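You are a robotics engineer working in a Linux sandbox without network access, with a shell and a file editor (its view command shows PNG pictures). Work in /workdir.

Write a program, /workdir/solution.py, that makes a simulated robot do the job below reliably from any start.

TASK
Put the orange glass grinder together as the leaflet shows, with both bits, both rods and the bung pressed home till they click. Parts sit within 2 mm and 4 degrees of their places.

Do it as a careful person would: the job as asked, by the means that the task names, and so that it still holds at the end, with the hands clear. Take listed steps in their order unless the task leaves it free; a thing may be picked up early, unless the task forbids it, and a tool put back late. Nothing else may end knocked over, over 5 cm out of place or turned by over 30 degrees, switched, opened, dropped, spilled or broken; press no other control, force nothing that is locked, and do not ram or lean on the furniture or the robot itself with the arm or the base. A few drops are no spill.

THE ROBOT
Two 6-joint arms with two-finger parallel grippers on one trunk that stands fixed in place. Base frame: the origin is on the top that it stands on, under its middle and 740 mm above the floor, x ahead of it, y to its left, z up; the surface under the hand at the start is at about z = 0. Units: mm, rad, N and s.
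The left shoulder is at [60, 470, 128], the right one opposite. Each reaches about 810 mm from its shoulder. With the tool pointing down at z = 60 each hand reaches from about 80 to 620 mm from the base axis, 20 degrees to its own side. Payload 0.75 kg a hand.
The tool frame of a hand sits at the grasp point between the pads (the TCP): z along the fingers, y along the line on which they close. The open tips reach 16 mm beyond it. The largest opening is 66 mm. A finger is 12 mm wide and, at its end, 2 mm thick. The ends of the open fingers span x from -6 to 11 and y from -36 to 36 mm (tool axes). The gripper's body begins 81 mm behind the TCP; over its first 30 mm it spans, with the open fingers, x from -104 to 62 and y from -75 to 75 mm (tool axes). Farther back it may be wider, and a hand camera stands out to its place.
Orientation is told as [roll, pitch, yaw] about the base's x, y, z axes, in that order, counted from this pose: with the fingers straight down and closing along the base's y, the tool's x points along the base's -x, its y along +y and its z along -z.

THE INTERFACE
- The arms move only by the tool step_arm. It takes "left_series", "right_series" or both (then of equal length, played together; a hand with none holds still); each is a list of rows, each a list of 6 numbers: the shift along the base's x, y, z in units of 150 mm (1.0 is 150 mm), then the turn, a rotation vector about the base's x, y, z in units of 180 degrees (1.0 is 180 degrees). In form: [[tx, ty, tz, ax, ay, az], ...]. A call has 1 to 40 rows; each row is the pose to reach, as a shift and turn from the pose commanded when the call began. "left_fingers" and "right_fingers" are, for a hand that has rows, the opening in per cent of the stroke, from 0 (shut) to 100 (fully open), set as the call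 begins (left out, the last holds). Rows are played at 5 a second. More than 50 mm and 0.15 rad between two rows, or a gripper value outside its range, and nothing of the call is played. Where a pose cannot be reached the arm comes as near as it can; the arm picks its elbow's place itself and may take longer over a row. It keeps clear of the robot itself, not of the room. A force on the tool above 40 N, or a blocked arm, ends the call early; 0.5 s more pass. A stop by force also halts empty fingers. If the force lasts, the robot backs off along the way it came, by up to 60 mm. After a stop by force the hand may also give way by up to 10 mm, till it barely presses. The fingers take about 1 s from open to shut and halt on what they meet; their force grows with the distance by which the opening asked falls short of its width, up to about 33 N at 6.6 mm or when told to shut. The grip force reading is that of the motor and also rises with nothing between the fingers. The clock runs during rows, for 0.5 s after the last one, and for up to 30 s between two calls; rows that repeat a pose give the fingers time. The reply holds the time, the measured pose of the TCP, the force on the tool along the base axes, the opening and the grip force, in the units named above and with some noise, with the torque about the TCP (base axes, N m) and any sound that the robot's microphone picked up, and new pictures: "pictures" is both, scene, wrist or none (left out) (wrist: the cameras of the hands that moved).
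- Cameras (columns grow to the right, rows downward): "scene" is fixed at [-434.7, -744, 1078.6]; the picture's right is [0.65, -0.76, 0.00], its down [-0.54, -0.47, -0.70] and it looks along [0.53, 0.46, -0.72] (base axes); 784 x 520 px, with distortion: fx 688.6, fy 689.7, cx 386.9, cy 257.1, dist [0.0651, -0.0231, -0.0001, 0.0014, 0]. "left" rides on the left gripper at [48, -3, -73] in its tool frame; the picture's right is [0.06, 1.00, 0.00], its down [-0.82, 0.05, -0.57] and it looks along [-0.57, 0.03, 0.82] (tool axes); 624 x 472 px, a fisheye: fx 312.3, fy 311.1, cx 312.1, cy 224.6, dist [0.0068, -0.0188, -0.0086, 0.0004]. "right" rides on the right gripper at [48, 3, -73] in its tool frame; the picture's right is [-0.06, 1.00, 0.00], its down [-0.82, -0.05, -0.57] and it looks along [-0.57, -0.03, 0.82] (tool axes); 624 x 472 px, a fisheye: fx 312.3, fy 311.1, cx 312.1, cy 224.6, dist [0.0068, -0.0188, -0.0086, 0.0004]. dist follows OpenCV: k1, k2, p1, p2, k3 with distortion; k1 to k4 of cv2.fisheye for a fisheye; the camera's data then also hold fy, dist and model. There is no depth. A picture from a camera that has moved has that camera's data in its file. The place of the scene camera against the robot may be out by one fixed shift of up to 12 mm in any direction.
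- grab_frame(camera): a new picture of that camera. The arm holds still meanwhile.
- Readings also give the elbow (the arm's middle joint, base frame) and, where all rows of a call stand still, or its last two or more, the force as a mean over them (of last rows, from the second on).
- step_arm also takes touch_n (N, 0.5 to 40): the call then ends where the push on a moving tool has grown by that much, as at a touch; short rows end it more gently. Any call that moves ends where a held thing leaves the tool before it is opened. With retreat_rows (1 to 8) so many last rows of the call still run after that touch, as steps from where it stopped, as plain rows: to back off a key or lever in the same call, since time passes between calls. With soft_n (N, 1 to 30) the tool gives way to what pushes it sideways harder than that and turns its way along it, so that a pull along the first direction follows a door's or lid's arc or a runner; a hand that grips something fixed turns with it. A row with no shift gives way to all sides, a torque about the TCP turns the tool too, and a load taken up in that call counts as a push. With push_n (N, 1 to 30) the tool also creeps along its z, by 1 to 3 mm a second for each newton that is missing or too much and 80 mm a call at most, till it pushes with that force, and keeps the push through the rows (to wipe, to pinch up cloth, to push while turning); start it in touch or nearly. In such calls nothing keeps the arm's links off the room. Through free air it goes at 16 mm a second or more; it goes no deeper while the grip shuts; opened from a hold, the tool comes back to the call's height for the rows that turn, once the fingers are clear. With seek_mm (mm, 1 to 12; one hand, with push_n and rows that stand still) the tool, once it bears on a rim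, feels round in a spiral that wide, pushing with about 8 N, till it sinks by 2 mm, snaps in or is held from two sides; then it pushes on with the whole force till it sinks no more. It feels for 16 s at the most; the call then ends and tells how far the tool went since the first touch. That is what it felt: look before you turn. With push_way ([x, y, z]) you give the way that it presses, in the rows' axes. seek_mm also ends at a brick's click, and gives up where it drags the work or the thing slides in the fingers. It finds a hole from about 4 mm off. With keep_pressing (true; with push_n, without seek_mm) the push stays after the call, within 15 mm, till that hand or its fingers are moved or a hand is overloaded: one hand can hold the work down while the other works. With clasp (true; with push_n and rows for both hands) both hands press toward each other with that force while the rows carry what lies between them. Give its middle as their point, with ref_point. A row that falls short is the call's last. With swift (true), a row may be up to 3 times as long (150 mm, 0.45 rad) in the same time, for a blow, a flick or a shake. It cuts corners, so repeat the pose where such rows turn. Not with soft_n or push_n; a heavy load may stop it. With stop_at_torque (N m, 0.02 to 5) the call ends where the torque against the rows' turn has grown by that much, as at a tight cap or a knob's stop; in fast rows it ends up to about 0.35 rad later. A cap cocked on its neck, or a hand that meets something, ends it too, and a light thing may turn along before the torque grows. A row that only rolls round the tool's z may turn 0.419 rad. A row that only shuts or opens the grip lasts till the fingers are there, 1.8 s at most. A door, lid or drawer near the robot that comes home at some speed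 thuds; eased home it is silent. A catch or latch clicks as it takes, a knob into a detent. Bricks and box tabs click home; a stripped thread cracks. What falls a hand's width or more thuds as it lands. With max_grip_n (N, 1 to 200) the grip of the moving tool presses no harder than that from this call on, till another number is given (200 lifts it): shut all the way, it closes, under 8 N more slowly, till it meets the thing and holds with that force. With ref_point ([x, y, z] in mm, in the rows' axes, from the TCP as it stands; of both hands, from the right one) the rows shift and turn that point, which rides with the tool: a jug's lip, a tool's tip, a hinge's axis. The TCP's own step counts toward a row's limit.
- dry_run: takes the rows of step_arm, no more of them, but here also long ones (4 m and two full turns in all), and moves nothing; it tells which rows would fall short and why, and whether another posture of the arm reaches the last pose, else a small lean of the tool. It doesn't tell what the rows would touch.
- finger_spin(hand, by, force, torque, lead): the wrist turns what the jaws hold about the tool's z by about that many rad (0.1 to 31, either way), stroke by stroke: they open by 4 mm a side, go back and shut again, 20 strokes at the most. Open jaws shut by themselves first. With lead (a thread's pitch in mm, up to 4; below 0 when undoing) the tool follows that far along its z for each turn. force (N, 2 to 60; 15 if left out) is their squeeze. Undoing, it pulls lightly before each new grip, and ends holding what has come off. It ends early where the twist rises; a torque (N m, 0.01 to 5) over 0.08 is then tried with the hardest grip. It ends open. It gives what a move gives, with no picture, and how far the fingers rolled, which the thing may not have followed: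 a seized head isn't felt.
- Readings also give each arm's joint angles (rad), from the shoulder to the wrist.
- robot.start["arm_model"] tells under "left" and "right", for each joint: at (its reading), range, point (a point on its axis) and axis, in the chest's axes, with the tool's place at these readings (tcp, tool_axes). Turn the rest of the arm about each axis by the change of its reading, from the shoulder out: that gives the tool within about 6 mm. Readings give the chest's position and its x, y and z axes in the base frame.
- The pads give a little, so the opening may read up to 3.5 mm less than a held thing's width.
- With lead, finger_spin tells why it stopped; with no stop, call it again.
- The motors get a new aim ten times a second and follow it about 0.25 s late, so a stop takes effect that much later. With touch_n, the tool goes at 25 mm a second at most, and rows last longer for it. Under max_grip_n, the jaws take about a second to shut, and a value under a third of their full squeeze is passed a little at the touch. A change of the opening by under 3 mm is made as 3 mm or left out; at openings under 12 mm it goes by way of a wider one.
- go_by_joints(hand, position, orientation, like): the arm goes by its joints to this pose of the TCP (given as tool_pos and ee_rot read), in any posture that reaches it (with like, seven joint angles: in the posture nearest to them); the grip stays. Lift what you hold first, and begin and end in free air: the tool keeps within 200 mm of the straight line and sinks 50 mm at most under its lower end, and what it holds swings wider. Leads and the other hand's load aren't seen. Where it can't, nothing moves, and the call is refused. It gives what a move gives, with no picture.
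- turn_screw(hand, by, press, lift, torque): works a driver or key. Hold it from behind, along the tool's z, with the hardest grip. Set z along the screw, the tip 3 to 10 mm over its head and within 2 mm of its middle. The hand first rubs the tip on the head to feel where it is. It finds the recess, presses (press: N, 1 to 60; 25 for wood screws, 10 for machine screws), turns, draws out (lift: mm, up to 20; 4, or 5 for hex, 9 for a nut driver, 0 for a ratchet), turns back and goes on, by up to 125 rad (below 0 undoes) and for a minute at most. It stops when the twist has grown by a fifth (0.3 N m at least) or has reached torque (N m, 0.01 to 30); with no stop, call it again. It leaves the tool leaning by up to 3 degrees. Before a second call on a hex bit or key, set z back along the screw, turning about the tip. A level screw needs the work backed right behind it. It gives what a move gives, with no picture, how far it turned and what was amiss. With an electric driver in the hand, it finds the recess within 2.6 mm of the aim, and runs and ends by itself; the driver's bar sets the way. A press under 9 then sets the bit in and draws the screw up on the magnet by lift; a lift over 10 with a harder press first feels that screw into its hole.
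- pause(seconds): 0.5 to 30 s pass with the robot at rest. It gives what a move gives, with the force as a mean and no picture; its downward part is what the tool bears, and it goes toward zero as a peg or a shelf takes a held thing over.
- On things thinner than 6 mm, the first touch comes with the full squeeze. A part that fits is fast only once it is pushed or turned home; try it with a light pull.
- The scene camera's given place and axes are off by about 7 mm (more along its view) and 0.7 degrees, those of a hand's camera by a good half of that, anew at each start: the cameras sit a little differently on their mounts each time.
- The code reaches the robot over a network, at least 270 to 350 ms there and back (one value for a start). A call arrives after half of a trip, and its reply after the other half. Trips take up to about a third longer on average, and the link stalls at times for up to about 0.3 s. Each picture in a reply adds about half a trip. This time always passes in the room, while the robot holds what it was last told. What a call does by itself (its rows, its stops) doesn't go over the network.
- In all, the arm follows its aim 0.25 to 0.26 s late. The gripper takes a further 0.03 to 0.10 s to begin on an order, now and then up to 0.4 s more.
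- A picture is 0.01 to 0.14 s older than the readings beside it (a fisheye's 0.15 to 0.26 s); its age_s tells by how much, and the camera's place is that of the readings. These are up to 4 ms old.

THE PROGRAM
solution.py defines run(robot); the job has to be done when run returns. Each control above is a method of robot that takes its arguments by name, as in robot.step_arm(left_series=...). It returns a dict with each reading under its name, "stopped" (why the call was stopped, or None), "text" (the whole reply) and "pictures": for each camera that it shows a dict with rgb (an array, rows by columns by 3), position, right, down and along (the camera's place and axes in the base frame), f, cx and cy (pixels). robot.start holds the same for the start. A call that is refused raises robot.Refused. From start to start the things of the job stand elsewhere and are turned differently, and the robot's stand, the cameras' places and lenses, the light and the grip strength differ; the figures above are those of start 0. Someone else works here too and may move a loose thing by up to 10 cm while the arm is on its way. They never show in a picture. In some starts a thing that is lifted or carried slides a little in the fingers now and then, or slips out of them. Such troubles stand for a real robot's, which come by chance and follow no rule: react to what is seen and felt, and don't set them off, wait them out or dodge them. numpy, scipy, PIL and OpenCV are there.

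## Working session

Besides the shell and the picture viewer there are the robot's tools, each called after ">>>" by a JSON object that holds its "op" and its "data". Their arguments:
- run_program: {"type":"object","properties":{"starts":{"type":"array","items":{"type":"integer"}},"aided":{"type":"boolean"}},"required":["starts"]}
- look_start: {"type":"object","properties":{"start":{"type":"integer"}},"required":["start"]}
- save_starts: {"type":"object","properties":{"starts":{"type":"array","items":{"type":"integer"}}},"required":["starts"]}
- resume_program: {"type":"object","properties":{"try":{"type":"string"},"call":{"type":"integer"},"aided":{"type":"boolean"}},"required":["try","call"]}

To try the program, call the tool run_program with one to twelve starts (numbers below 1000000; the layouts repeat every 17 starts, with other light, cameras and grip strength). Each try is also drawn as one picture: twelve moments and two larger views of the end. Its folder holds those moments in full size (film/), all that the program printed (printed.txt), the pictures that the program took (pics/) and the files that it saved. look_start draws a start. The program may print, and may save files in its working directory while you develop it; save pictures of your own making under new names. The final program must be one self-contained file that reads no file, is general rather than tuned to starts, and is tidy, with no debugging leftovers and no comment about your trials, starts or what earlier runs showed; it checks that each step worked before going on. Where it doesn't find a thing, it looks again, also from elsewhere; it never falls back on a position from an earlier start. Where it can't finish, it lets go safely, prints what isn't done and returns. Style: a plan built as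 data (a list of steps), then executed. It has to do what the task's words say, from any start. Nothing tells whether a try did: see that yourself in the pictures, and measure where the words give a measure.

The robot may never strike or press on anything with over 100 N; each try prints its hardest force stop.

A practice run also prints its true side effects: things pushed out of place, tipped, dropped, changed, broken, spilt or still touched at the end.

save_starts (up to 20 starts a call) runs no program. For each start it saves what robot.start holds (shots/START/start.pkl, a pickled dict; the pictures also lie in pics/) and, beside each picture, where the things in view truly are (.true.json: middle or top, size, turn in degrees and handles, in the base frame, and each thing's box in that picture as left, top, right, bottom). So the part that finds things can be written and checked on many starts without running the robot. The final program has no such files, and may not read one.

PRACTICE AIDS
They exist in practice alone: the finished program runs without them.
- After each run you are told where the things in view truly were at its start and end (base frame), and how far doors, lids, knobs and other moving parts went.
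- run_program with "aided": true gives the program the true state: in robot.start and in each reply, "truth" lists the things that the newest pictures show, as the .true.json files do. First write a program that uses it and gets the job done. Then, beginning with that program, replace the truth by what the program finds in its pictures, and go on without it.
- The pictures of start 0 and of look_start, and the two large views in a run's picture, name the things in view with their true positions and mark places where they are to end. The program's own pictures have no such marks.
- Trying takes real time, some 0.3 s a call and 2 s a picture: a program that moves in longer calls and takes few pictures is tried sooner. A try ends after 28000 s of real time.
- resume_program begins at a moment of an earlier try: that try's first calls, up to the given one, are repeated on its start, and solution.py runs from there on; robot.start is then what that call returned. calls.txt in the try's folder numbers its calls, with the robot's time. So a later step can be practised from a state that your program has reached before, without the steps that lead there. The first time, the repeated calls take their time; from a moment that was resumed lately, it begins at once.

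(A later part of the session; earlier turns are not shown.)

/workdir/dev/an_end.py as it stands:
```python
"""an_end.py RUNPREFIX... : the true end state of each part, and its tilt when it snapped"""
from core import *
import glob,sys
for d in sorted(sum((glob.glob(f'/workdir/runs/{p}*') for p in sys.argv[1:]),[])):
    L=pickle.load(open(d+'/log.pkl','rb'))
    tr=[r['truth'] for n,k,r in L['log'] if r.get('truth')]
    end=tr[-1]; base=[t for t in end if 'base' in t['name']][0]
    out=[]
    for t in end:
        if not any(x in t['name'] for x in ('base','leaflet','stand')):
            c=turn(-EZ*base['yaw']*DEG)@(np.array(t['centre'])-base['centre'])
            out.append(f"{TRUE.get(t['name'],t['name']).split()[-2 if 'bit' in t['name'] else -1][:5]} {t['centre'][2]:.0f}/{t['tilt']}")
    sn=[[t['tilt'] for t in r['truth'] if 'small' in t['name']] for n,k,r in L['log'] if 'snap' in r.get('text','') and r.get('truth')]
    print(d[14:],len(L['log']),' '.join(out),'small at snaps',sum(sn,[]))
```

>>> {"op": "run_program", "data": {"starts": [10,14,16,9], "aided": true}}

```text
start 10: the program ran to its end; ended at 1676 s after 865 calls; force stops 0; side effects: none; picture: runs/028_start10/film.png
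truly, at the start (base frame, mm): grinder motor base middle [260.0, -42.0, 63.0], turned -20.0 degrees; grinder water pan middle [160.0, 191.0, 13.0], turned 35.0 degrees; grinder work grid middle [214.0, -266.0, 12.0], turned 16.0 degrees; wick sponge middle [70.0, -316.0, 23.0], turned -84.0 degrees; splash shield middle [394.0, 350.0, 69.0], turned -100.0 degrees; large grinding bit middle [304.0, -456.0, 11.0], turned 119.0 degrees; small grinding bit middle [359.0, -269.0, 15.0], turned 83.0 degrees; filler bung middle [469.0, 298.0, 10.0], turned 17.0 degrees; shield rod middle [372.0, 232.0, 42.0], turned -100.0 degrees; shield rod middle [364.0, 182.0, 42.0], turned -100.0 degrees; draining stand middle [380.0, 271.0, 16.0], turned -100.0 degrees; grinder leaflet middle [608.0, -200.0, 133.0], turned -83.0 degrees
truly, at the end (base frame, mm): grinder motor base middle [260.0, -41.0, 63.0], turned -20.0 degrees; grinder water pan middle [254.0, -56.0, 85.0], turned -20.0 degrees; grinder work grid middle [253.0, -55.0, 103.0], turned -20.0 degrees; wick sponge middle [266.0, -20.0, 99.0], turned 160.0 degrees; splash shield middle [287.0, 31.0, 133.0], turned -20.0 degrees; large grinding bit middle [261.0, -37.0, 105.0], turned -132.0 degrees; small grinding bit middle [261.0, -37.0, 131.0], turned 152.0 degrees; filler bung middle [273.0, -105.0, 101.0], turned 122.0 degrees; shield rod middle [231.0, 53.0, 96.0], turned -154.0 degrees; shield rod middle [343.0, 11.0, 96.0], turned -126.0 degrees; draining stand middle [376.0, 273.0, 16.0], turned -101.0 degrees
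[191] bung: the left arm can't go straight there
[536] small bit: it didn't go in
[634] small bit: it doesn't sit right
[865] the grinder is put together

start 14: the program ran to its end; ended at 2421 s after 1086 calls; force stops 0; side effects: none; picture: runs/028_start14/film.png
truly, at the start (base frame, mm): grinder motor base middle [282.0, 36.0, 63.0], turned -100.0 degrees; grinder water pan middle [99.0, 258.0, 13.0], turned 132.0 degrees; grinder work grid middle [255.0, -193.0, 12.0], turned -78.0 degrees; wick sponge middle [420.0, -314.0, 23.0], turned -176.0 degrees; splash shield middle [351.0, 408.0, 69.0], turned -92.0 degrees; large grinding bit middle [42.0, -126.0, 11.0], turned -40.0 degrees; small grinding bit middle [336.0, -371.0, 15.0], turned -47.0 degrees; filler bung middle [429.0, 410.0, 10.0], turned 86.0 degrees; shield rod middle [347.0, 288.0, 42.0], turned -92.0 degrees; shield rod middle [345.0, 238.0, 42.0], turned -92.0 degrees; draining stand middle [348.0, 328.0, 16.0], turned -92.0 degrees; grinder leaflet middle [558.0, -28.0, 133.0], turned -88.0 degrees
truly, at the end (base frame, mm): grinder motor base middle [281.0, 36.0, 63.0], turned -100.0 degrees; grinder water pan middle [267.0, 38.0, 85.0], turned -99.0 degrees; grinder work grid middle [267.0, 38.0, 103.0], turned -99.0 degrees; wick sponge middle [305.0, 32.0, 99.0], turned -99.0 degrees; splash shield middle [359.0, 23.0, 133.0], turned -100.0 degrees; large grinding bit middle [286.0, 35.0, 105.0], turned -150.0 degrees; small grinding bit middle [287.0, 35.0, 131.0], turned -117.0 degrees; filler bung middle [222.0, 9.0, 101.0], turned 148.0 degrees; shield rod middle [368.0, 82.0, 96.0], turned -145.0 degrees; shield rod middle [348.0, -36.0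, 96.0], turned -131.0 degrees; draining stand middle [346.0, 329.0, 16.0], turned -92.0 degrees
[345] large bit: it didn't click
[389] large bit: it didn't click
[590] small bit: it doesn't sit right
[597] small bit: lost sight of it on the way down
[651] small bit: can't find the small bit
[699] small bit: can't find the small bit
[749] small bit: can't find the small bit
[806] small bit: can't find the small bit
[856] small bit: can't find the small bit
[1086] the grinder is put together

start 16: the program ran to its end; ended at 1405 s after 679 calls; force stops 1, the hardest at 40 N; side effects: none; picture: runs/028_start16/film.png
truly, at the start (base frame, mm): grinder motor base middle [210.0, -46.0, 63.0], turned -86.0 degrees; grinder water pan middle [68.0, 167.0, 13.0], turned 51.0 degrees; grinder work grid middle [361.0, -231.0, 12.0], turned 97.0 degrees; wick sponge middle [171.0, -342.0, 23.0], turned 57.0 degrees; splash shield middle [311.0, 338.0, 69.0], turned -83.0 degrees; large grinding bit middle [116.0, -202.0, 11.0], turned 89.0 degrees; small grinding bit middle [112.0, -329.0, 15.0], turned 137.0 degrees; filler bung middle [394.0, 41.0, 10.0], turned 101.0 degrees; shield rod middle [327.0, 219.0, 42.0], turned -83.0 degrees; shield rod middle [333.0, 169.0, 42.0], turned -83.0 degrees; grinder leaflet middle [547.0, -155.0, 133.0], turned -89.0 degrees; draining stand middle [322.0, 258.0, 16.0], turned -83.0 degrees
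truly, at the end (base frame, mm): grinder motor base middle [210.0, -46.0, 63.0], turned -86.0 degrees; grinder water pan middle [195.0, -48.0, 85.0], turned -86.0 degrees; grinder work grid middle [194.0, -48.0, 103.0], turned -86.0 degrees; wick sponge middle [232.0, -46.0, 99.0], turned -86.0 degrees; splash shield middle [288.0, -40.0, 133.0], turned -86.0 degrees; large grinding bit middle [215.0, -45.0, 105.0], turned -63.0 degrees; small grinding bit middle [215.0, -45.0, 131.0], turned -130.0 degrees; filler bung middle [157.0, -87.0, 101.0], turned 132.0 degrees; shield rod middle [284.0, 19.0, 96.0], turned -131.0 degrees; shield rod middle [292.0, -100.0, 96.0], turned -162.0 degrees; draining stand middle [319.0, 263.0, 16.0], turned -83.0 degrees
[260] bung: it doesn't sit right
[349] large bit: lost sight of it on the way down
[679] the grinder is put together

start 9: the program ran to its end; ended at 1113 s after 625 calls; force stops 0; side effects: none; picture: runs/028_start9/film.png
truly, at the start (base frame, mm): grinder motor base middle [343.0, -50.0, 63.0], turned -83.0 degrees; grinder water pan middle [229.0, 180.0, 13.0], turned -39.0 degrees; grinder work grid middle [281.0, -254.0, 12.0], turned -76.0 degrees; wick sponge middle [472.0, -182.0, 23.0], turned 41.0 degrees; splash shield middle [432.0, 352.0, 69.0], turned -92.0 degrees; large grinding bit middle [226.0, -361.0, 11.0], turned -9.0 degrees; small grinding bit middle [119.0, -243.0, 15.0], turned -85.0 degrees; filler bung middle [368.0, 389.0, 10.0], turned -51.0 degrees; shield rod middle [428.0, 232.0, 42.0], turned -92.0 degrees; shield rod middle [426.0, 182.0, 42.0], turned -92.0 degrees; draining stand middle [429.0, 272.0, 16.0], turned -92.0 degrees; grinder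 leaflet middle [654.0, -215.0, 133.0], turned -90.0 degrees
truly, at the end (base frame, mm): grinder motor base middle [343.0, -50.0, 63.0], turned -83.0 degrees; grinder water pan middle [328.0, -51.0, 85.0], turned -83.0 degrees; grinder work grid middle [329.0, -50.0, 103.0], turned -83.0 degrees; wick sponge middle [366.0, -46.0, 99.0], turned 97.0 degrees; splash shield middle [420.0, -41.0, 133.0], turned -83.0 degrees; large grinding bit middle [348.0, -50.0, 105.0], turned 30.0 degrees; small grinding bit middle [348.0, -50.0, 131.0], turned -112.0 degrees; filler bung middle [294.0, -91.0, 101.0], turned -138.0 degrees; shield rod middle [413.0, 19.0, 96.0], turned -128.0 degrees; shield rod middle [427.0, -101.0, 96.0], turned 142.0 degrees; draining stand middle [428.0, 273.0, 16.0], turned -92.0 degrees
[625] the grinder is put together
```

```bash
cd /workdir/dev; ls; wc -l p??_*.py; export OMP_NUM_THREADS=1; python an_end.py 028
```

```text
an1.py
an_end.py
an_pan.py
col.py
core.py
cu.py
dbg1.py
dbg2.py
dbg3.py
dbg4.py
e1.py
e2.py
e3.py
e4.py
e5.py
e6.py
ed.py
fake.py
fing.pkl
fing0.py
fing1.py
fing2.py
fing3.py
fits0.pkl
hv.py
id1.py
id2.py
id3.py
id4.py
id5.py
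id6.pkl
id6.py
id7.py
jl.py
js.py
k1.py
k2.py
k3.py
k4.py
kcal.py
kcal2.py
kin.py
kobs.pkl
lib0.py
lk.py
meas0.py
meas1.py
meas2.py
mk.sh
old17
old21
old24
p00_head.py
p10_shape.py
p15_parts.py
p20_picture.py
p30_hand.py
p40_arm.py
p50_belief.py
p55_view.py
p60_room.py
p70_rig.py
p75_grips.py
p80_job.py
prof.py
replay0.py
replay1.py
replay2.py
rp.py
sc.py
st.py
sv.py
t1.py
t2.py
t3.py
t_case.py
t_hand.py
t_held.py
t_held2.py
t_lying.py
t_plan.py
tr.py
view.py
x_id.py
x_id2.py
x_k.py
x_level.py
x_log.py
x_rig.py
    72 p00_head.py
   154 p10_shape.py
   171 p15_parts.py
   264 p20_picture.py
    42 p30_hand.py
   157 p40_arm.py
   123 p50_belief.py
   247 p55_view.py
   111 p60_room.py
   273 p70_rig.py
   101 p75_grips.py
   362 p80_job.py
  2077 total
028_start10 865 pan 85/0 grid 103/0 spong 99/1 shiel 133/0 large 105/0 small 131/1 bung 101/0 rod 96/0 rod 96/0 small at snaps [0, 5, 1, 1]
028_start14 1086 pan 85/0 grid 103/0 spong 99/0 shiel 133/0 large 105/0 small 131/2 bung 101/0 rod 96/0 rod 96/0 small at snaps [0, 0, 4, 2, 2]
028_start16 679 pan 85/0 grid 103/0 spong 99/0 shiel 133/0 large 105/0 small 131/1 bung 101/0 rod 96/0 rod 96/0 small at snaps [0, 0, 2, 1, 1]
028_start9 625 pan 85/0 grid 103/0 spong 99/0 shiel 133/0 large 105/0 small 131/1 bung 101/0 rod 96/0 rod 96/0 small at snaps [0, 0, 5, 1, 1]
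```

```bash
cd /workdir/dev; cat p80_job.py
```

```text
# ------------------------------------------------------------------ the job

# A part goes onto another thing at a seat, straight down from `rise` above it. On the way it can catch at the
# heights `rims`; there it is moved round in circles as wide as `stir`. From within `short` of the seat, a loose
# part settles by itself, and one that `clicks` is pressed home.
Step = collections.namedtuple("Step", "part onto seat rise rims stir short clicks")
PLAN = [
    Step("pan", "base", (0, -15, TOP), 86, (52.5, 21.5, 6), 6, 4.5, False),
    Step("grid", "pan", (0, 0, LEDGE), 68, (33.5, 6.3), 6, 4.5, False),
    Step("bung", "grid", (36, -40, PLATE - 7), 45, (7,), 2.5, 7.5, True),
    Step("sponge", "grid", (0, 37.5, 3.6 - LEDGE), 58, (22,), 0, 11, False),
    Step("large bit", "base", (*SHAFT, TOP + 22), 66, (30.5,), 5, 13, True),
    Step("small bit", "base", (*SHAFT, TOP + 44.3), 56, (8.2,), 3, 9, True),
    Step("first rod", "base", (SOCKET_X, SOCKET_Y, TOP - 14), 70, (14,), 5, 6, True),
    Step("second rod", "base", (-SOCKET_X, SOCKET_Y, TOP - 14), 70, (14,), 5, 6, True),
    Step("shield", "base", (0, SOCKET_Y, TOP + 10), 86, (51,), 6, 11, False),
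]
STEPS = {step.part: step for step in PLAN}
ATTEMPTS = 12


def seat_of(rig, step):
    return rig.belief.where(step.onto) @ frame(step.seat)


def off_seat(rig, step):
    """How far the part is from its seat: sideways, upward, and turned from the nearest of its like turns."""
    T, kind = inverse(seat_of(rig, step)) @ rig.belief.where(step.part), KINDS[step.part]
    turned = min(np.linalg.norm(offset(T, spin)[3:]) for spin in GRIPS[step.part].turns) if kind.repeats else angle_between(T[:3, 2], EZ)
    return np.hypot(*T[:2, 3]), T[2, 3], turned / DEG


def entered(rig, step):
    """Whether the part is a push fit that stands in its place already, so that pressing is all that is left to do."""
    sideways, height, turned = off_seat(rig, step)
    return step.part in rig.fast or step.clicks and sideways < 2 and height < 3.5 and turned < 10


def search_for(rig, names):
    """Looks for those of the things that haven't been seen yet, and tells which are still missing."""
    unseen = {"stand" if name in ON_STAND else name for name in names} - set(rig.belief.things())
    return rig.survey(unseen) if unseen else []


def check_hold(rig, hand, name, marks):
    """Looks at the held thing and the marks, and tells whether one of the marks was seen."""
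    b = rig.belief
    if rig.arms[hand].opening < GRIPS[name].narrowest:
        raise Trouble("it slipped out of the fingers")
    b.loosen(name, spread(0.15, 0.05, 0.15, 0.1, 0.2, 0.1), b.where(hand, name) @ PAD)
    seen = rig.look(hand, marks + [name]).seen
    if name not in seen or marks and marks[0] not in seen: print("      only", seen)  #D
    return any(mark in seen for mark in marks)


def take_hold(rig, name, carry, rise):
    """Comes down on the thing by sight and grips it."""
    b, hand, grips = rig.belief, carry.hand, GRIPS[name]

    def goal():
        return b.where(name) @ carry.grip

    def look():
        if name not in rig.look(hand, [name]).seen:
            raise Trouble("lost sight of it on the way down")

    rig.go(hand, b.joints_for(hand, raised(goal(), rise)), grips.opening)
    rig.close_in(hand, hand, goal, rise, 20, look)
    if not any(rig.lower(hand, hand, raised(goal(), 3), 1.5) for _ in range(2)):
        raise Trouble("the fingers met something")
    look()
    rig.lower(hand, hand, goal(), 0.6)
    print("   grasp", np.round(rig.miss(hand, goal()), 2))  #D
    rig.hold(hand, 8, opening=0, max_grip_n=grips.force)
    if not grips.narrowest < rig.arms[hand].opening < grips.width + 2.5:
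        rig.hold(hand, 6, opening=grips.opening)
        raise Trouble("the fingers missed it")
    b.hang(name, hand)
    rig.widths[hand], pad = grips.width, carry.grip @ PAD
    b.loosen(name, spread(0.3, 2, 0.3, 2, 0.7, 3), pad)
    pinch = np.diag(1 / np.square([np.inf, 0.15, np.inf, 0.4 * DEG, np.inf, 0.4 * DEG]))
    b.observe(name, hand, inverse(carry.grip), riding(pad).T @ pinch @ riding(pad))


def fetch(rig, step):
    """Takes a close look at the part and grips it with the hand that suits best."""
    b, name, hand = rig.belief, step.part, None
    for missing in search_for(rig, (name, step.onto)):
        raise Trouble(f"can't find the {missing}")
    carry = plan_carry(rig, name, seat_of(rig, step), step.rise)
    for _ in range(3):
        if hand is None or carry.hand not in (hand, None):
            hand = carry.hand or rig.nearer_hand(b.where(name)[:3, 3])
            rig.locate(hand, name, b.joints_for(hand, b.where(name) @ carry.grip) if carry.hand else None)
            carry = plan_carry(rig, name, seat_of(rig, step), step.rise, hand)
            if carry.hand: print(name, carry.hand, round(carry.cost, 2), "tilt", round(np.degrees(np.arcsin(carry.grip[2, 0]))), "at", (carry.grip @ PAD)[:3, 3].round(), carry.stopover is not None)  #D
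    if np.isinf(carry.cost):
        raise Trouble("no way to take hold of it")
    rig.park(but=carry.hand)
    take_hold(rig, name, carry, step.rise)


def pick_up(rig, step):
    """Lifts the gripped part and looks how it sits in the fingers."""
    hand = rig.holder(step.part)
    rig.lift(hand, step.rise)
    rig.belief.loosen(hand, rig.belief.BEND)
    check_hold(rig, hand, step.part, [])


def let_go(rig, hand, name, parent, rise):
    """Opens the fingers and lifts them clear."""
    b = rig.belief
    rig.hold(hand, 6, opening=GRIPS[name].opening)
    b.hang(name, parent)
    b.loosen(name, spread(0.7, 0.7, 1, 1, 1, 1))
    rig.lift(hand, rise)


def set_down(rig, name, carry, rise):
    """Stands the held thing on the table."""
    b, hand, pose = rig.belief, carry.hand, carry.stopover @ carry.spin
    rig.go(hand, b.joints_for(hand, raised(pose, 40) @ b.where(hand, name)))
    rig.close_in(hand, name, lambda: pose, 40, 3, lambda: check_hold(rig, hand, name, []))
    rig.lower(hand, name, raised(pose, -20))
    rig.ease(hand)
    let_go(rig, hand, name, None, rise)


class Fitting:
    """One go at getting a held part into its seat, where it is to have that spin about its own axis."""

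    EIGHTHS = np.arange(9) * np.pi / 4
    CIRCLE = np.vstack([np.c_[np.cos(EIGHTHS), np.sin(EIGHTHS), 0.003 * np.sin(2 * EIGHTHS)], np.zeros((2, 3))])

    def __init__(self, rig, step, spin):
        self.rig, self.step, self.hand, self.spin, self.fast_before = rig, step, rig.holder(step.part), spin, set(rig.fast)
        self.marks = [name for name in ("base", "grid") if name == "base" or name in rig.belief.seated] + ["pan"] * (step.onto == "pan")

    def goal(self, height=0):
        return raised(seat_of(self.rig, self.step) @ self.spin, height)

    def height(self):
        return off_seat(self.rig, self.step)[1]

    def look(self):
        return check_hold(self.rig, self.hand, self.step.part, self.marks)

    def line_up(self):
        """Makes sure that the seat is still where it was, and brings the part over it."""
        rig, step, hand = self.rig, self.step, self.hand

        def above():
            return self.goal(step.rise) @ rig.belief.where(hand, step.part)

        rig.belief.shake()
        rig.go(hand, rig.vantage(hand, step.onto, above()))
        if not self.look():
            print("   mark not seen")  #D
            rig.locate(hand, "base")
        rig.go(hand, rig.belief.joints_for(hand, above()))

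    def work_in(self):
        """Brings the part down from over its seat. Where it sticks on the way, it is lifted off and let down anew."""
        rig, step = self.rig, self.step
        for top in (step.rise, step.rims[0] + 28, step.rims[0] + 28):
            rig.close_in(self.hand, step.part, self.goal, top, step.rims[0] + 11, self.look)
            self.let_down()
            print("   felt", np.round(off_seat(rig, step), 1), rig.arms[self.hand].force)  #D
            rig.ease(self.hand)
            self.look()
            sideways, height, turned = off_seat(rig, step)
            print("   seen", np.round((sideways, height, turned), 1), "CLICK" * (step.part in rig.fast))  #D
            if step.part in rig.fast or -5 < height < step.short and sideways < 4 and turned < 8:
                return
            rig.lift(self.hand, max(10, step.rims[0] + 28 - height))
        raise Trouble("it didn't go in")

    def let_down(self):
        """Centres the part anew over each rim, and lowers it till something bears it."""
        lower = functools.partial(self.rig.lower, self.hand, self.step.part)
        for rim in self.step.rims:
            if lower(self.goal(rim + 5), 1.0):
                self.look()
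                lower(self.goal(rim + 2.5), 0.45)
                print("   rim", rim, np.round(self.rig.miss(self.step.part, self.goal(rim)), 2))  #D
                lower(self.goal(rim - 4), np.inf)
            if not self.stir(rim):
                return
        lower(self.goal(-8))

    def circle(self, radius, level, push, drop=0.0):
        """Moves the part once round the seat's axis, as measured so far up from its foot, and pushes down so many N harder."""
        rig, part, up = self.rig, self.step.part, frame(EZ * level)
        shifts = radius * self.CIRCLE + steering(rig.belief.where(part) @ up, self.goal() @ up)
        stopped = rig.play(self.hand, rig.steps(self.hand, part, shifts, drop, push))
        rig.belief.loosen(self.hand, rig.belief.BEND / 4)
        self.look()
        print("   circle", radius, push, np.round(off_seat(rig, self.step), 1), rig.arms[self.hand].force, "CLICK" * (part in rig.fast), stopped or "")  #D
        return not stopped

    def stir(self, rim):
        """While the part rests on the rim, moves it round in ever wider circles under a light push. Tells whether it sank."""
        self.look()
        for radius in (1.5, 2, 2.5, 3, 3.5, 4, 5, 6):
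            if radius > self.step.stir or self.height() < rim - 2 or not self.circle(radius, 0, 1):
                break
        return self.height() < rim - 2

    def settle(self):
        """A flat part with one edge down may have the other on a rim; drawn toward its low side, it drops in when let go."""
        rig, part = self.rig, self.step.part
        T = rig.belief.where(part)
        if np.abs(T[2, :2]) @ KINDS[part].size[:2] > 4:
            print("   draw")  #D
            rig.play(self.hand, rig.steps(self.hand, part, np.outer(np.r_[1:6, 5, 5], unit(T[:3, 2] * (1, 1, 0)))))
            rig.ease(self.hand)

    def press(self):
        """Pushes straight down ever harder, rocking the part a little and keeping the grip right over the seat.
        It goes on after the click, since that sets the part straight. A part that is right down has clicked, heard or not."""
        rig, step, lowest = self.rig, self.step, self.height() + 1
        for _ in range(7):
            _, height, turned = off_seat(rig, step)
            if step.part not in rig.fast and height > 4 and turned > 12:
                break
            grip = (rig.belief.where(self.hand, step.part) @ PAD)[2, 3]
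            if not self.circle(1.3, grip, 4, np.clip(lowest - height, 0, 8)):
                break
            lowest = min(lowest, height)
        _, height, turned = off_seat(rig, step)
        if height < 1.6 and turned < 4:
            rig.fast.add(step.part)
        rig.ease(self.hand)
        if step.part not in rig.fast:
            rig.lift(self.hand, step.rims[0] + 11)
            raise Trouble("it didn't click")


def sits(rig, step, hand):
    """Whether the part is seen on its seat: from where the hand is, or else from better places."""
    b, name, used = rig.belief, step.part, []
    for limit in (1.5, 2.0, 2.6):
        if used:
            b.loosen(name, spread(1, 1, 1, 1.5, 1.5, 1.5))
            q = rig.viewpoint(hand, name, 140, used[-1], used)
            rig.go(hand, used[-1] if q is None else q, 66)
        used.append(rig.arms[hand].joints)
        seen = name in rig.look(hand, ["base", name]).seen
        sideways, height, turned = off_seat(rig, step)
        print("   after", seen, np.round(off_seat(rig, step), 2))  #D
        corner = abs(height) + np.abs(b.where(name)[2, :2]) @ KINDS[name].size[:2] / 2
        if seen and max(0.9 * sideways, 0.7 * corner, 0.75 * turned) < limit:
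            return True
    return False


def leave_seated(rig, step, fitting):
    """Gets the part down the last bit of its way, lets go and checks the outcome. One that is fast is set straight once at most."""
    b, again = rig.belief, step.part in fitting.fast_before
    if step.clicks:
        fitting.press()
    else:
        fitting.settle()
    let_go(rig, fitting.hand, step.part, step.onto, min(step.rise, 60))
    if not sits(rig, step, fitting.hand) and not again:
        raise Trouble("it doesn't sit right")
    b.seated[step.part] = frame(step.seat)
    b.shake()


def back_off(rig):
    """After trouble: notes what has left the fingers, lets go of what is fast, and lifts the hands clear."""
    b = rig.belief
    for hand, arm in rig.arms.items():
        step = STEPS.get(rig.held(hand))
        if step:
            rig.hold(hand, 3)
        if step and step.part in rig.fast:
            let_go(rig, hand, step.part, step.onto, 30)
        elif step and arm.opening < GRIPS[step.part].narrowest:
            if off_seat(rig, step)[0] < 12:
                b.place(step.part, frame(step.seat), step.onto, spread(1, 1, 3, 3, 3, 3))
            else:
                T = level(b.where(step.part), np.eye(4))
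                b.place(step.part, T, None, lying(T, 30, 30))
        for _ in range(4):
            if rig.room(hand).clearance(arm.joints[None], rig.spheres(hand))[0] < 15:
                rig.lift(hand, 30)


def do_step(rig, step):
    """Gets one part to its seat. Where something goes wrong it tries anew, and shuns the posture in which it did."""
    name, tries = step.part, 0
    rig.shunned = {hand: [] for hand in HANDS}
    for attempt in range(ATTEMPTS):
        try:
            if attempt:
                back_off(rig)
            if not rig.holder(name):
                fetch(rig, step)
                if entered(rig, step):
                    spin = level(rig.belief.where(name, step.onto), np.eye(4))[:3, :3]
                    leave_seated(rig, step, Fitting(rig, step, frame(rotation=spin)))
                    return True
                pick_up(rig, step)
                tries = 0
            carry = plan_carry(rig, name, seat_of(rig, step) if tries < 2 else None, step.rise)
            if np.isinf(carry.cost):
                raise Trouble("no way to put it down")
            if carry.stopover is not None:
                set_down(rig, name, carry, step.rise)
                continue
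            fitting, tries = Fitting(rig, step, carry.spin), tries + 1
            fitting.line_up()
            fitting.work_in()
            leave_seated(rig, step, fitting)
            return True
        except Trouble as trouble:
            print(f"{name}: {trouble}")
            for hand, arm in rig.arms.items():
                if np.abs(arm.joints - PARKED).max() > 0.1:
                    rig.shunned[hand].append(arm.joints)
    return name in rig.fast


def finish(rig):
    """Puts down whatever is still held, and takes the hands clear."""
    for _ in range(3):
        try:
            back_off(rig)
            for name in filter(None, map(rig.held, HANDS)):
                carry = plan_carry(rig, name, None, 50)
                if np.isfinite(carry.cost):
                    set_down(rig, name, carry, 50)
            return rig.park()
        except Trouble as trouble:
            print(f"clearing away: {trouble}")


def look_round(rig):
    """Finds what is on the table, and takes a close look at the motor base."""
    for _ in range(3):
        try:
            missing = search_for(rig, KINDS)
            if "base" not in missing:
                rig.locate(rig.nearer_hand(rig.belief.where("base")[:3, 3]), "base")
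            if not missing:
                return
        except Trouble as trouble:
            print(f"looking round: {trouble}")


def run(robot):
    rig, todo = Rig(robot), list(PLAN)
    look_round(rig)
    while todo and do_step(rig, todo[0]):
        todo.pop(0)
    finish(rig)
    print("not done: " + ", ".join(step.part for step in todo) if todo else "the grinder is put together")
```

```bash
cd /workdir/dev; cat p70_rig.py
```

```text
# ------------------------------------------------------------------ moving and looking

PARKED = over(0, 230, 320)
LOOKOUTS = [(40, 200, 0), (55, 400, 0), (95, 200, 0), (10, 400, 0), (35, 350, 20), (-15, 200, 0), (75, 330, 0)]  # waist, reach, lean


class Trouble(Exception):
    """Something went otherwise than meant."""


def raised(T, height):
    return frame(EZ * height) @ T


def steering(T, goal):
    """A small shift (x, y, turn about z) that takes a frame most of the way to a pose near it."""
    error = (np.kron(np.eye(2), T[:3, :3]) @ offset(T, goal))[[0, 1, 5]]
    return np.clip(0.75 * error, (-2, -2, -0.01), (2, 2, 0.01))


class Rig:
    """The arms and their cameras, with all that is believed about the table."""

    def __init__(self, robot):
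        self.robot, self.arms = robot, {hand: Arm(robot, hand) for hand in HANDS}
        self.belief = Belief(self.arms.values())
        self.table, self.shunned = {hand: [] for hand in HANDS}, {hand: [] for hand in HANDS}
        self.widths, self.pictures, self.fast, self.twists = {}, {}, set(), itertools.cycle((0, 0.5, -0.5))
        for hand, arm in self.arms.items():
            mount = camera_mount([Picture(robot.start["pictures"][hand])], arm.side, arm.opening)
            self.belief.place(hand + " camera", mount, hand, spread(0.3, 0.3, 0.3, 0.2, 0.2, 0.2))

    def held(self, hand):
        return next((name for name in self.belief.things() if self.belief.parent[name] == hand), None)

    def holder(self, name):
        parent = self.belief.parent.get(name)
        return parent if parent in HANDS else None

    @staticmethod
    def nearer_hand(spot):
        return HANDS[int(spot[1] < 0)]

    def room(self, hand, but=(), extra=(), alone=False):
        """What the hand has to keep clear of; if alone, the other arm counts as parked."""
        other = HANDS[hand == "left"]
        elbow, wrist, T = self.belief.links_at(other, PARKED if alone else self.arms[other].joints)
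        balls = [(*p, 55) for p in np.linspace(elbow, wrist, 5)] + [(*apply(T, (-20, 0, -125)), 115), (*apply(T, (0, 0, -35)), 62)]
        things = [(KINDS[name].shape, self.belief.where(name)) for name in self.belief.things()
                  if name not in but and name != self.held(hand)]
        return Room(self.belief, hand, things + list(extra), np.array(balls))

    def spheres(self, hand, opening=0):
        """The hand and what it holds, as spheres in the tool's axes."""
        spheres, name = hand_spheres(max(opening, self.arms[hand].opening)), self.held(hand)
        if name:
            body = body_spheres(KINDS[name].shape)
            spheres = np.vstack([spheres, np.c_[apply(self.belief.where(name, hand), body[:, :3]), body[:, 3]]])
        return spheres

    def update(self, hand):
        """Takes in the arm's readings, and what was heard of the thing that it holds."""
        arm = self.arms[hand]
        self.belief.track(arm)
        while arm.heard:
            sound = arm.heard.pop(0)
            if "pop" in sound:
                self.fast.discard(self.held(hand))
            if "snap" in sound or "click" in sound:
                self.fast.add(self.held(hand))

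    def follow(self, hand, path, **options):
        """Moves along the path of joint angles."""
        self.arms[hand].regain_aim()
        stopped = self.arms[hand].follow(path, **options)
        self.update(hand)
        if stopped:
            raise Trouble(stopped)

    def play(self, hand, steps, **options):
        """Plays small steps of the joints from the present aim."""
        arm = self.arms[hand]
        stopped = arm.send(arm.aim + steps, **options)
        self.update(hand)
        return stopped

    def hold(self, hand, rows, **options):
        return self.play(hand, np.zeros((rows, 6)), **options)

    def ease(self, hand):
        """Takes the strain off the joints, so that the hand neither presses nor springs away when it lets go."""
        self.arms[hand].lose_aim()
        self.arms[hand].regain_aim()
        self.update(hand)
        self.belief.loosen(hand, self.belief.BEND / 2)

    def go(self, hand, goal, opening=None):
        """Travels through free air to these joint angles."""
        if np.abs(goal - self.arms[hand].joints).max() > 0.04:
            path = self.room(hand).route(self.arms[hand].joints, goal, self.spheres(hand, opening or 0))
            if path is None:
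                raise Trouble(f"the {hand} arm has no free way")
            self.follow(hand, paced(path, 30 if self.held(hand) else 42), opening=opening)
        elif opening is not None:
            self.hold(hand, 4, opening=opening)

    def slide(self, hand, name, pose, pace=6.0):
        """Moves the hand, or what it holds, straight to a pose at so many mm a row."""
        start = self.belief.where(name)
        d = offset(start, pose)
        rows = int(max(np.linalg.norm(d[:3]), 100 * np.linalg.norm(d[3:])) / pace) + 1
        poses = np.array([nudge(start, share * d) for share in np.r_[np.arange(1, rows) / (rows - 0.6), 1]])
        path = self.belief.joints_for(hand, poses @ self.belief.where(hand, name))
        if np.any((path < LOW) | (path > HIGH)) or np.abs(np.diff(np.vstack([self.arms[hand].joints, path]), axis=0)).max() > 0.4:
            raise Trouble(f"the {hand} arm can't go straight there")
        self.follow(hand, path)

    def lift(self, hand, height):
        self.slide(hand, hand, raised(self.belief.where(hand), height))

    def miss(self, name, pose):
        """How far the frame is from a pose: sideways and upward in mm, and turned in degrees."""
        T = self.belief.where(name)
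        return np.linalg.norm((T - pose)[:2, 3]), (T - pose)[2, 3], np.linalg.norm(offset(T, pose)[3:]) / DEG

    def steps(self, hand, name, shifts, drop=0.0, push=0.0):
        """Turns of the aim that shift the frame by (x, y, turn about z), let it down by so many mm and make it press
        straight down with so many N more. The shoulder and the elbow stick most, so they have no part in the shift."""
        b, fine = self.belief, [0, 3, 4, 5]
        rates = np.kron(np.eye(2), b.where(name)[:3, :3]) @ riding(b.where(name, hand)) @ jacobian(self.arms[hand].joints)
        weights = np.array([1, 1, 0.3, 30, 30, KINDS[name].size.max() / 2 if name in KINDS and KINDS[name].repeats else 10])
        steer = np.zeros((6, 6))
        steer[fine] = np.linalg.pinv(weights[:, None] * rates[:, fine], rcond=0.005) * weights
        return shifts @ steer[:, [0, 1, 5]].T + np.linalg.solve(rates, -drop * np.eye(6)[2]) - push * rates[2] / STIFFNESS

    def lower(self, hand, name, pose, within=None):
        """After a move downward: lets the hand, or what it holds, on down to a pose in small steps, steering
        it to within so many mm if that is asked. Tells whether it got there before something bore it."""
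        lost = waits = 0
        while lost < (0.5 if self.arms[hand].force[2] > 9 else 4.5):
            sideways, height, _ = self.miss(name, pose)
            if height < 1 and (within is None or sideways < within or waits > 5):
                return True
            drop = 0 if height < 1 else min(height, np.clip(height / 4, 2.5, 7))
            step = self.steps(hand, name, steering(self.belief.where(name), pose) * (within is not None), drop)
            stopped = self.play(hand, np.array([step, step]))
            if stopped:
                raise Trouble(stopped)
            lost, waits = max(0, lost + 0.7 * drop - (height - self.miss(name, pose)[1])), waits + (drop == 0)
        return False

    def close_in(self, hand, name, goal, top, last, look):
        """From the top height over a goal, comes down by sight till the hand, or what it holds, stands true at the last."""
        look()
        for start in ((top + last) / 2, last + 14, last + 14):
            for height in (start, last):
                fall = self.miss(name, raised(goal(), height))[1]
                self.slide(hand, name, raised(goal(), height))
                look()
            sideways, height, turned = self.miss(name, raised(goal(), last))
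            print("   close", name, np.round((fall, sideways, height, turned), 2))  #D
            if fall > 4 and sideways < 3.5 and height > -5 and turned < 1.5:
                break

    def view(self, hand):
        """A new picture, with its colours set right by those of the table."""
        data = self.robot.grab_frame(camera=hand)["pictures"][hand]
        if len(self.table[hand]) < 4:
            rgb = np.asarray(data["rgb"], float).reshape(-1, 3)[::7]
            self.table[hand].append(rgb[(rgb[:, 1] > 1.2 * rgb[:, 0] + 3) & (rgb[:, 2] > 1.15 * rgb[:, 0])])
        picture = Picture(data, COLOURS["table"][:3] / np.median(np.vstack(self.table[hand]), 0))
        opening = self.widths[hand] if self.held(hand) else self.arms[hand].opening
        mask_fingers(picture, self.belief.pose[hand + " camera"], opening)
        self.pictures[hand] = picture
        return View(self.belief, hand, picture)

    def look(self, hand, wanted=()):
        """Takes a picture and learns from the wanted things and from the large ones near by."""
        view = self.view(hand)
        marks = [name for name in ("base", "grid", "pan", "stand") if name in self.belief.things() and name not in wanted]
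        view.seen = [name for name in marks + list(wanted) if view.follow(name, 0.01 if name in wanted else 0.3)]
        return view

    def survey(self, wanted):
        """Looks over the table from ever more places till the wanted things are found anew, and then closely
        at the spots that might be them. Tells what is still missing."""
        missing, hints, twist = [name for name in KINDS if name in wanted], [], next(self.twists) * np.eye(6)[5]

        def scan(hand, q):
            self.go(hand, q, None if self.held(hand) else 66)
            view = self.look(hand)
            missing[:] = [name for name in missing if not view.find(name)]
            return view.hints

        self.park()
        for (waist, reach, lean), (hand, arm) in itertools.product(LOOKOUTS, self.arms.items()):
            if missing:
                hints += scan(hand, over(-arm.side * waist, reach, 320, lean) + twist)
                if reach > 250:
                    self.go(hand, PARKED)
        visited = []
        for _, name, spot in sorted(hints, key=lambda hint: -hint[0]):
            if name in missing and len(visited) < 6 and all(np.linalg.norm(spot - other) > 50 for other in visited):
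                hand = self.nearer_hand(spot)
                self.park(but=hand)
                q = self.viewpoint(hand, name, 170, PARKED, [], spot)
                if q is not None:
                    visited.append(spot)
                    scan(hand, q)
        self.park()
        return missing

    def park(self, but=None):
        for hand in HANDS:
            if hand != but:
                self.go(hand, PARKED)

    def viewpoint(self, hand, name, distance, near, used, spot=None):
        """Joint angles with a free view of the thing, or of the spot where it might be; near to some and unlike those used."""
        b, room = self.belief, self.room(hand)
        spot, mount = apply(b.where(name), KINDS[name].middle) if spot is None else spot, b.pose[hand + " camera"]
        aimed = inverse(frame(apply(mount, (distance + 0.6 * KINDS[name].size.max()) * np.array([0, -0.27, 0.96]))))
        tools = np.array([frame(spot, turn(EZ * heading * DEG) @ turn(-EY * lean * DEG) @ DOWN) @ aimed
                          for heading, lean in itertools.product(range(0, 360, 15), (0, 15, 30, 45))])
        q, eyes = b.joints_for(hand, tools), (tools @ mount)[:, :3, 3]
        cost = strain(q) + 0.3 * np.abs(q - near).sum(1) + np.abs(tools[:, 2, 2] + 0.96)
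        cost += np.where(room.clearance(q, self.spheres(hand, 66)) > 25, 0, np.inf)
        between = eyes[:, None] + np.linspace(0, 0.9, 16)[:, None] * (spot - eyes)[:, None]
        cost += 0.5 * np.maximum(0, 8 - self.room(hand, [name] + b.riders(name)).gaps(between, 0).min(1))
        for other in used:
            cost += 3 * np.exp(-np.sum((q - other) ** 2, 1))
        return q[cost.argmin()] if np.isfinite(cost.min()) else None

    def vantage(self, hand, name, tool):
        """Joint angles that put the tool as near that pose as gives a fair view of the thing past what the hand holds."""
        b, held, rated = self.belief, self.held(hand), []
        shifts = np.array(list(itertools.product(range(-120, 121, 30), range(-120, 121, 30), (0, 40))))
        tools = np.array([frame(shift) @ tool for shift in shifts])
        q = b.joints_for(hand, tools)
        costs = np.linalg.norm(shifts, axis=1) / 200 + 0.2 * strain(q)
        costs += np.where(self.room(hand).clearance(q, self.spheres(hand)) > np.where(shifts.any(1), 15, -np.inf), 0, np.inf)
        for i in np.argsort(costs):
            if rated and costs[i] >= min(rated)[0]:
                break
            back = inverse(tools[i] @ b.pose[hand + " camera"])
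            load = [(KINDS[held].shape, b.where(held, hand + " camera"))]
            share = Patch(self.pictures[hand], KINDS[name].shape, back @ b.where(name), load).rate()[2]
            rated.append((costs[i] + 3 * max(0, 0.4 - share), i))
        return q[min(rated)[1]]

    def locate(self, hand, name, near=None):
        """Takes a close look at the thing, from near these joint angles; if it is no longer there, looks for it from elsewhere."""
        self.park(but=hand)
        b, used, near = self.belief, [], self.arms[hand].joints if near is None else near
        for attempt, distance in enumerate((150, 190, 280, 170, 230)):
            under = b.parent[name]
            if attempt == 3 and self.survey([under if under == "stand" else name]):
                raise Trouble(f"can't find the {name}")
            q = self.viewpoint(hand, name, distance, near, used)
            if q is None:
                continue
            used.append(q)
            self.go(hand, q, None if self.held(hand) else 66)
            before, view = b.where(name), self.look(hand, [name] if under else [])
            found = name in view.seen if under else view.find(name) or name in view.seen
            if found or under and (view.find(under) and view.follow(name, 0.01) or view.find(name)):
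                if distance < 200 and np.linalg.norm((b.where(name) - before)[:3, 3]) < 40:
                    return
                used = []
        if used:
            raise Trouble(f"can't get a close look at the {name}")
```

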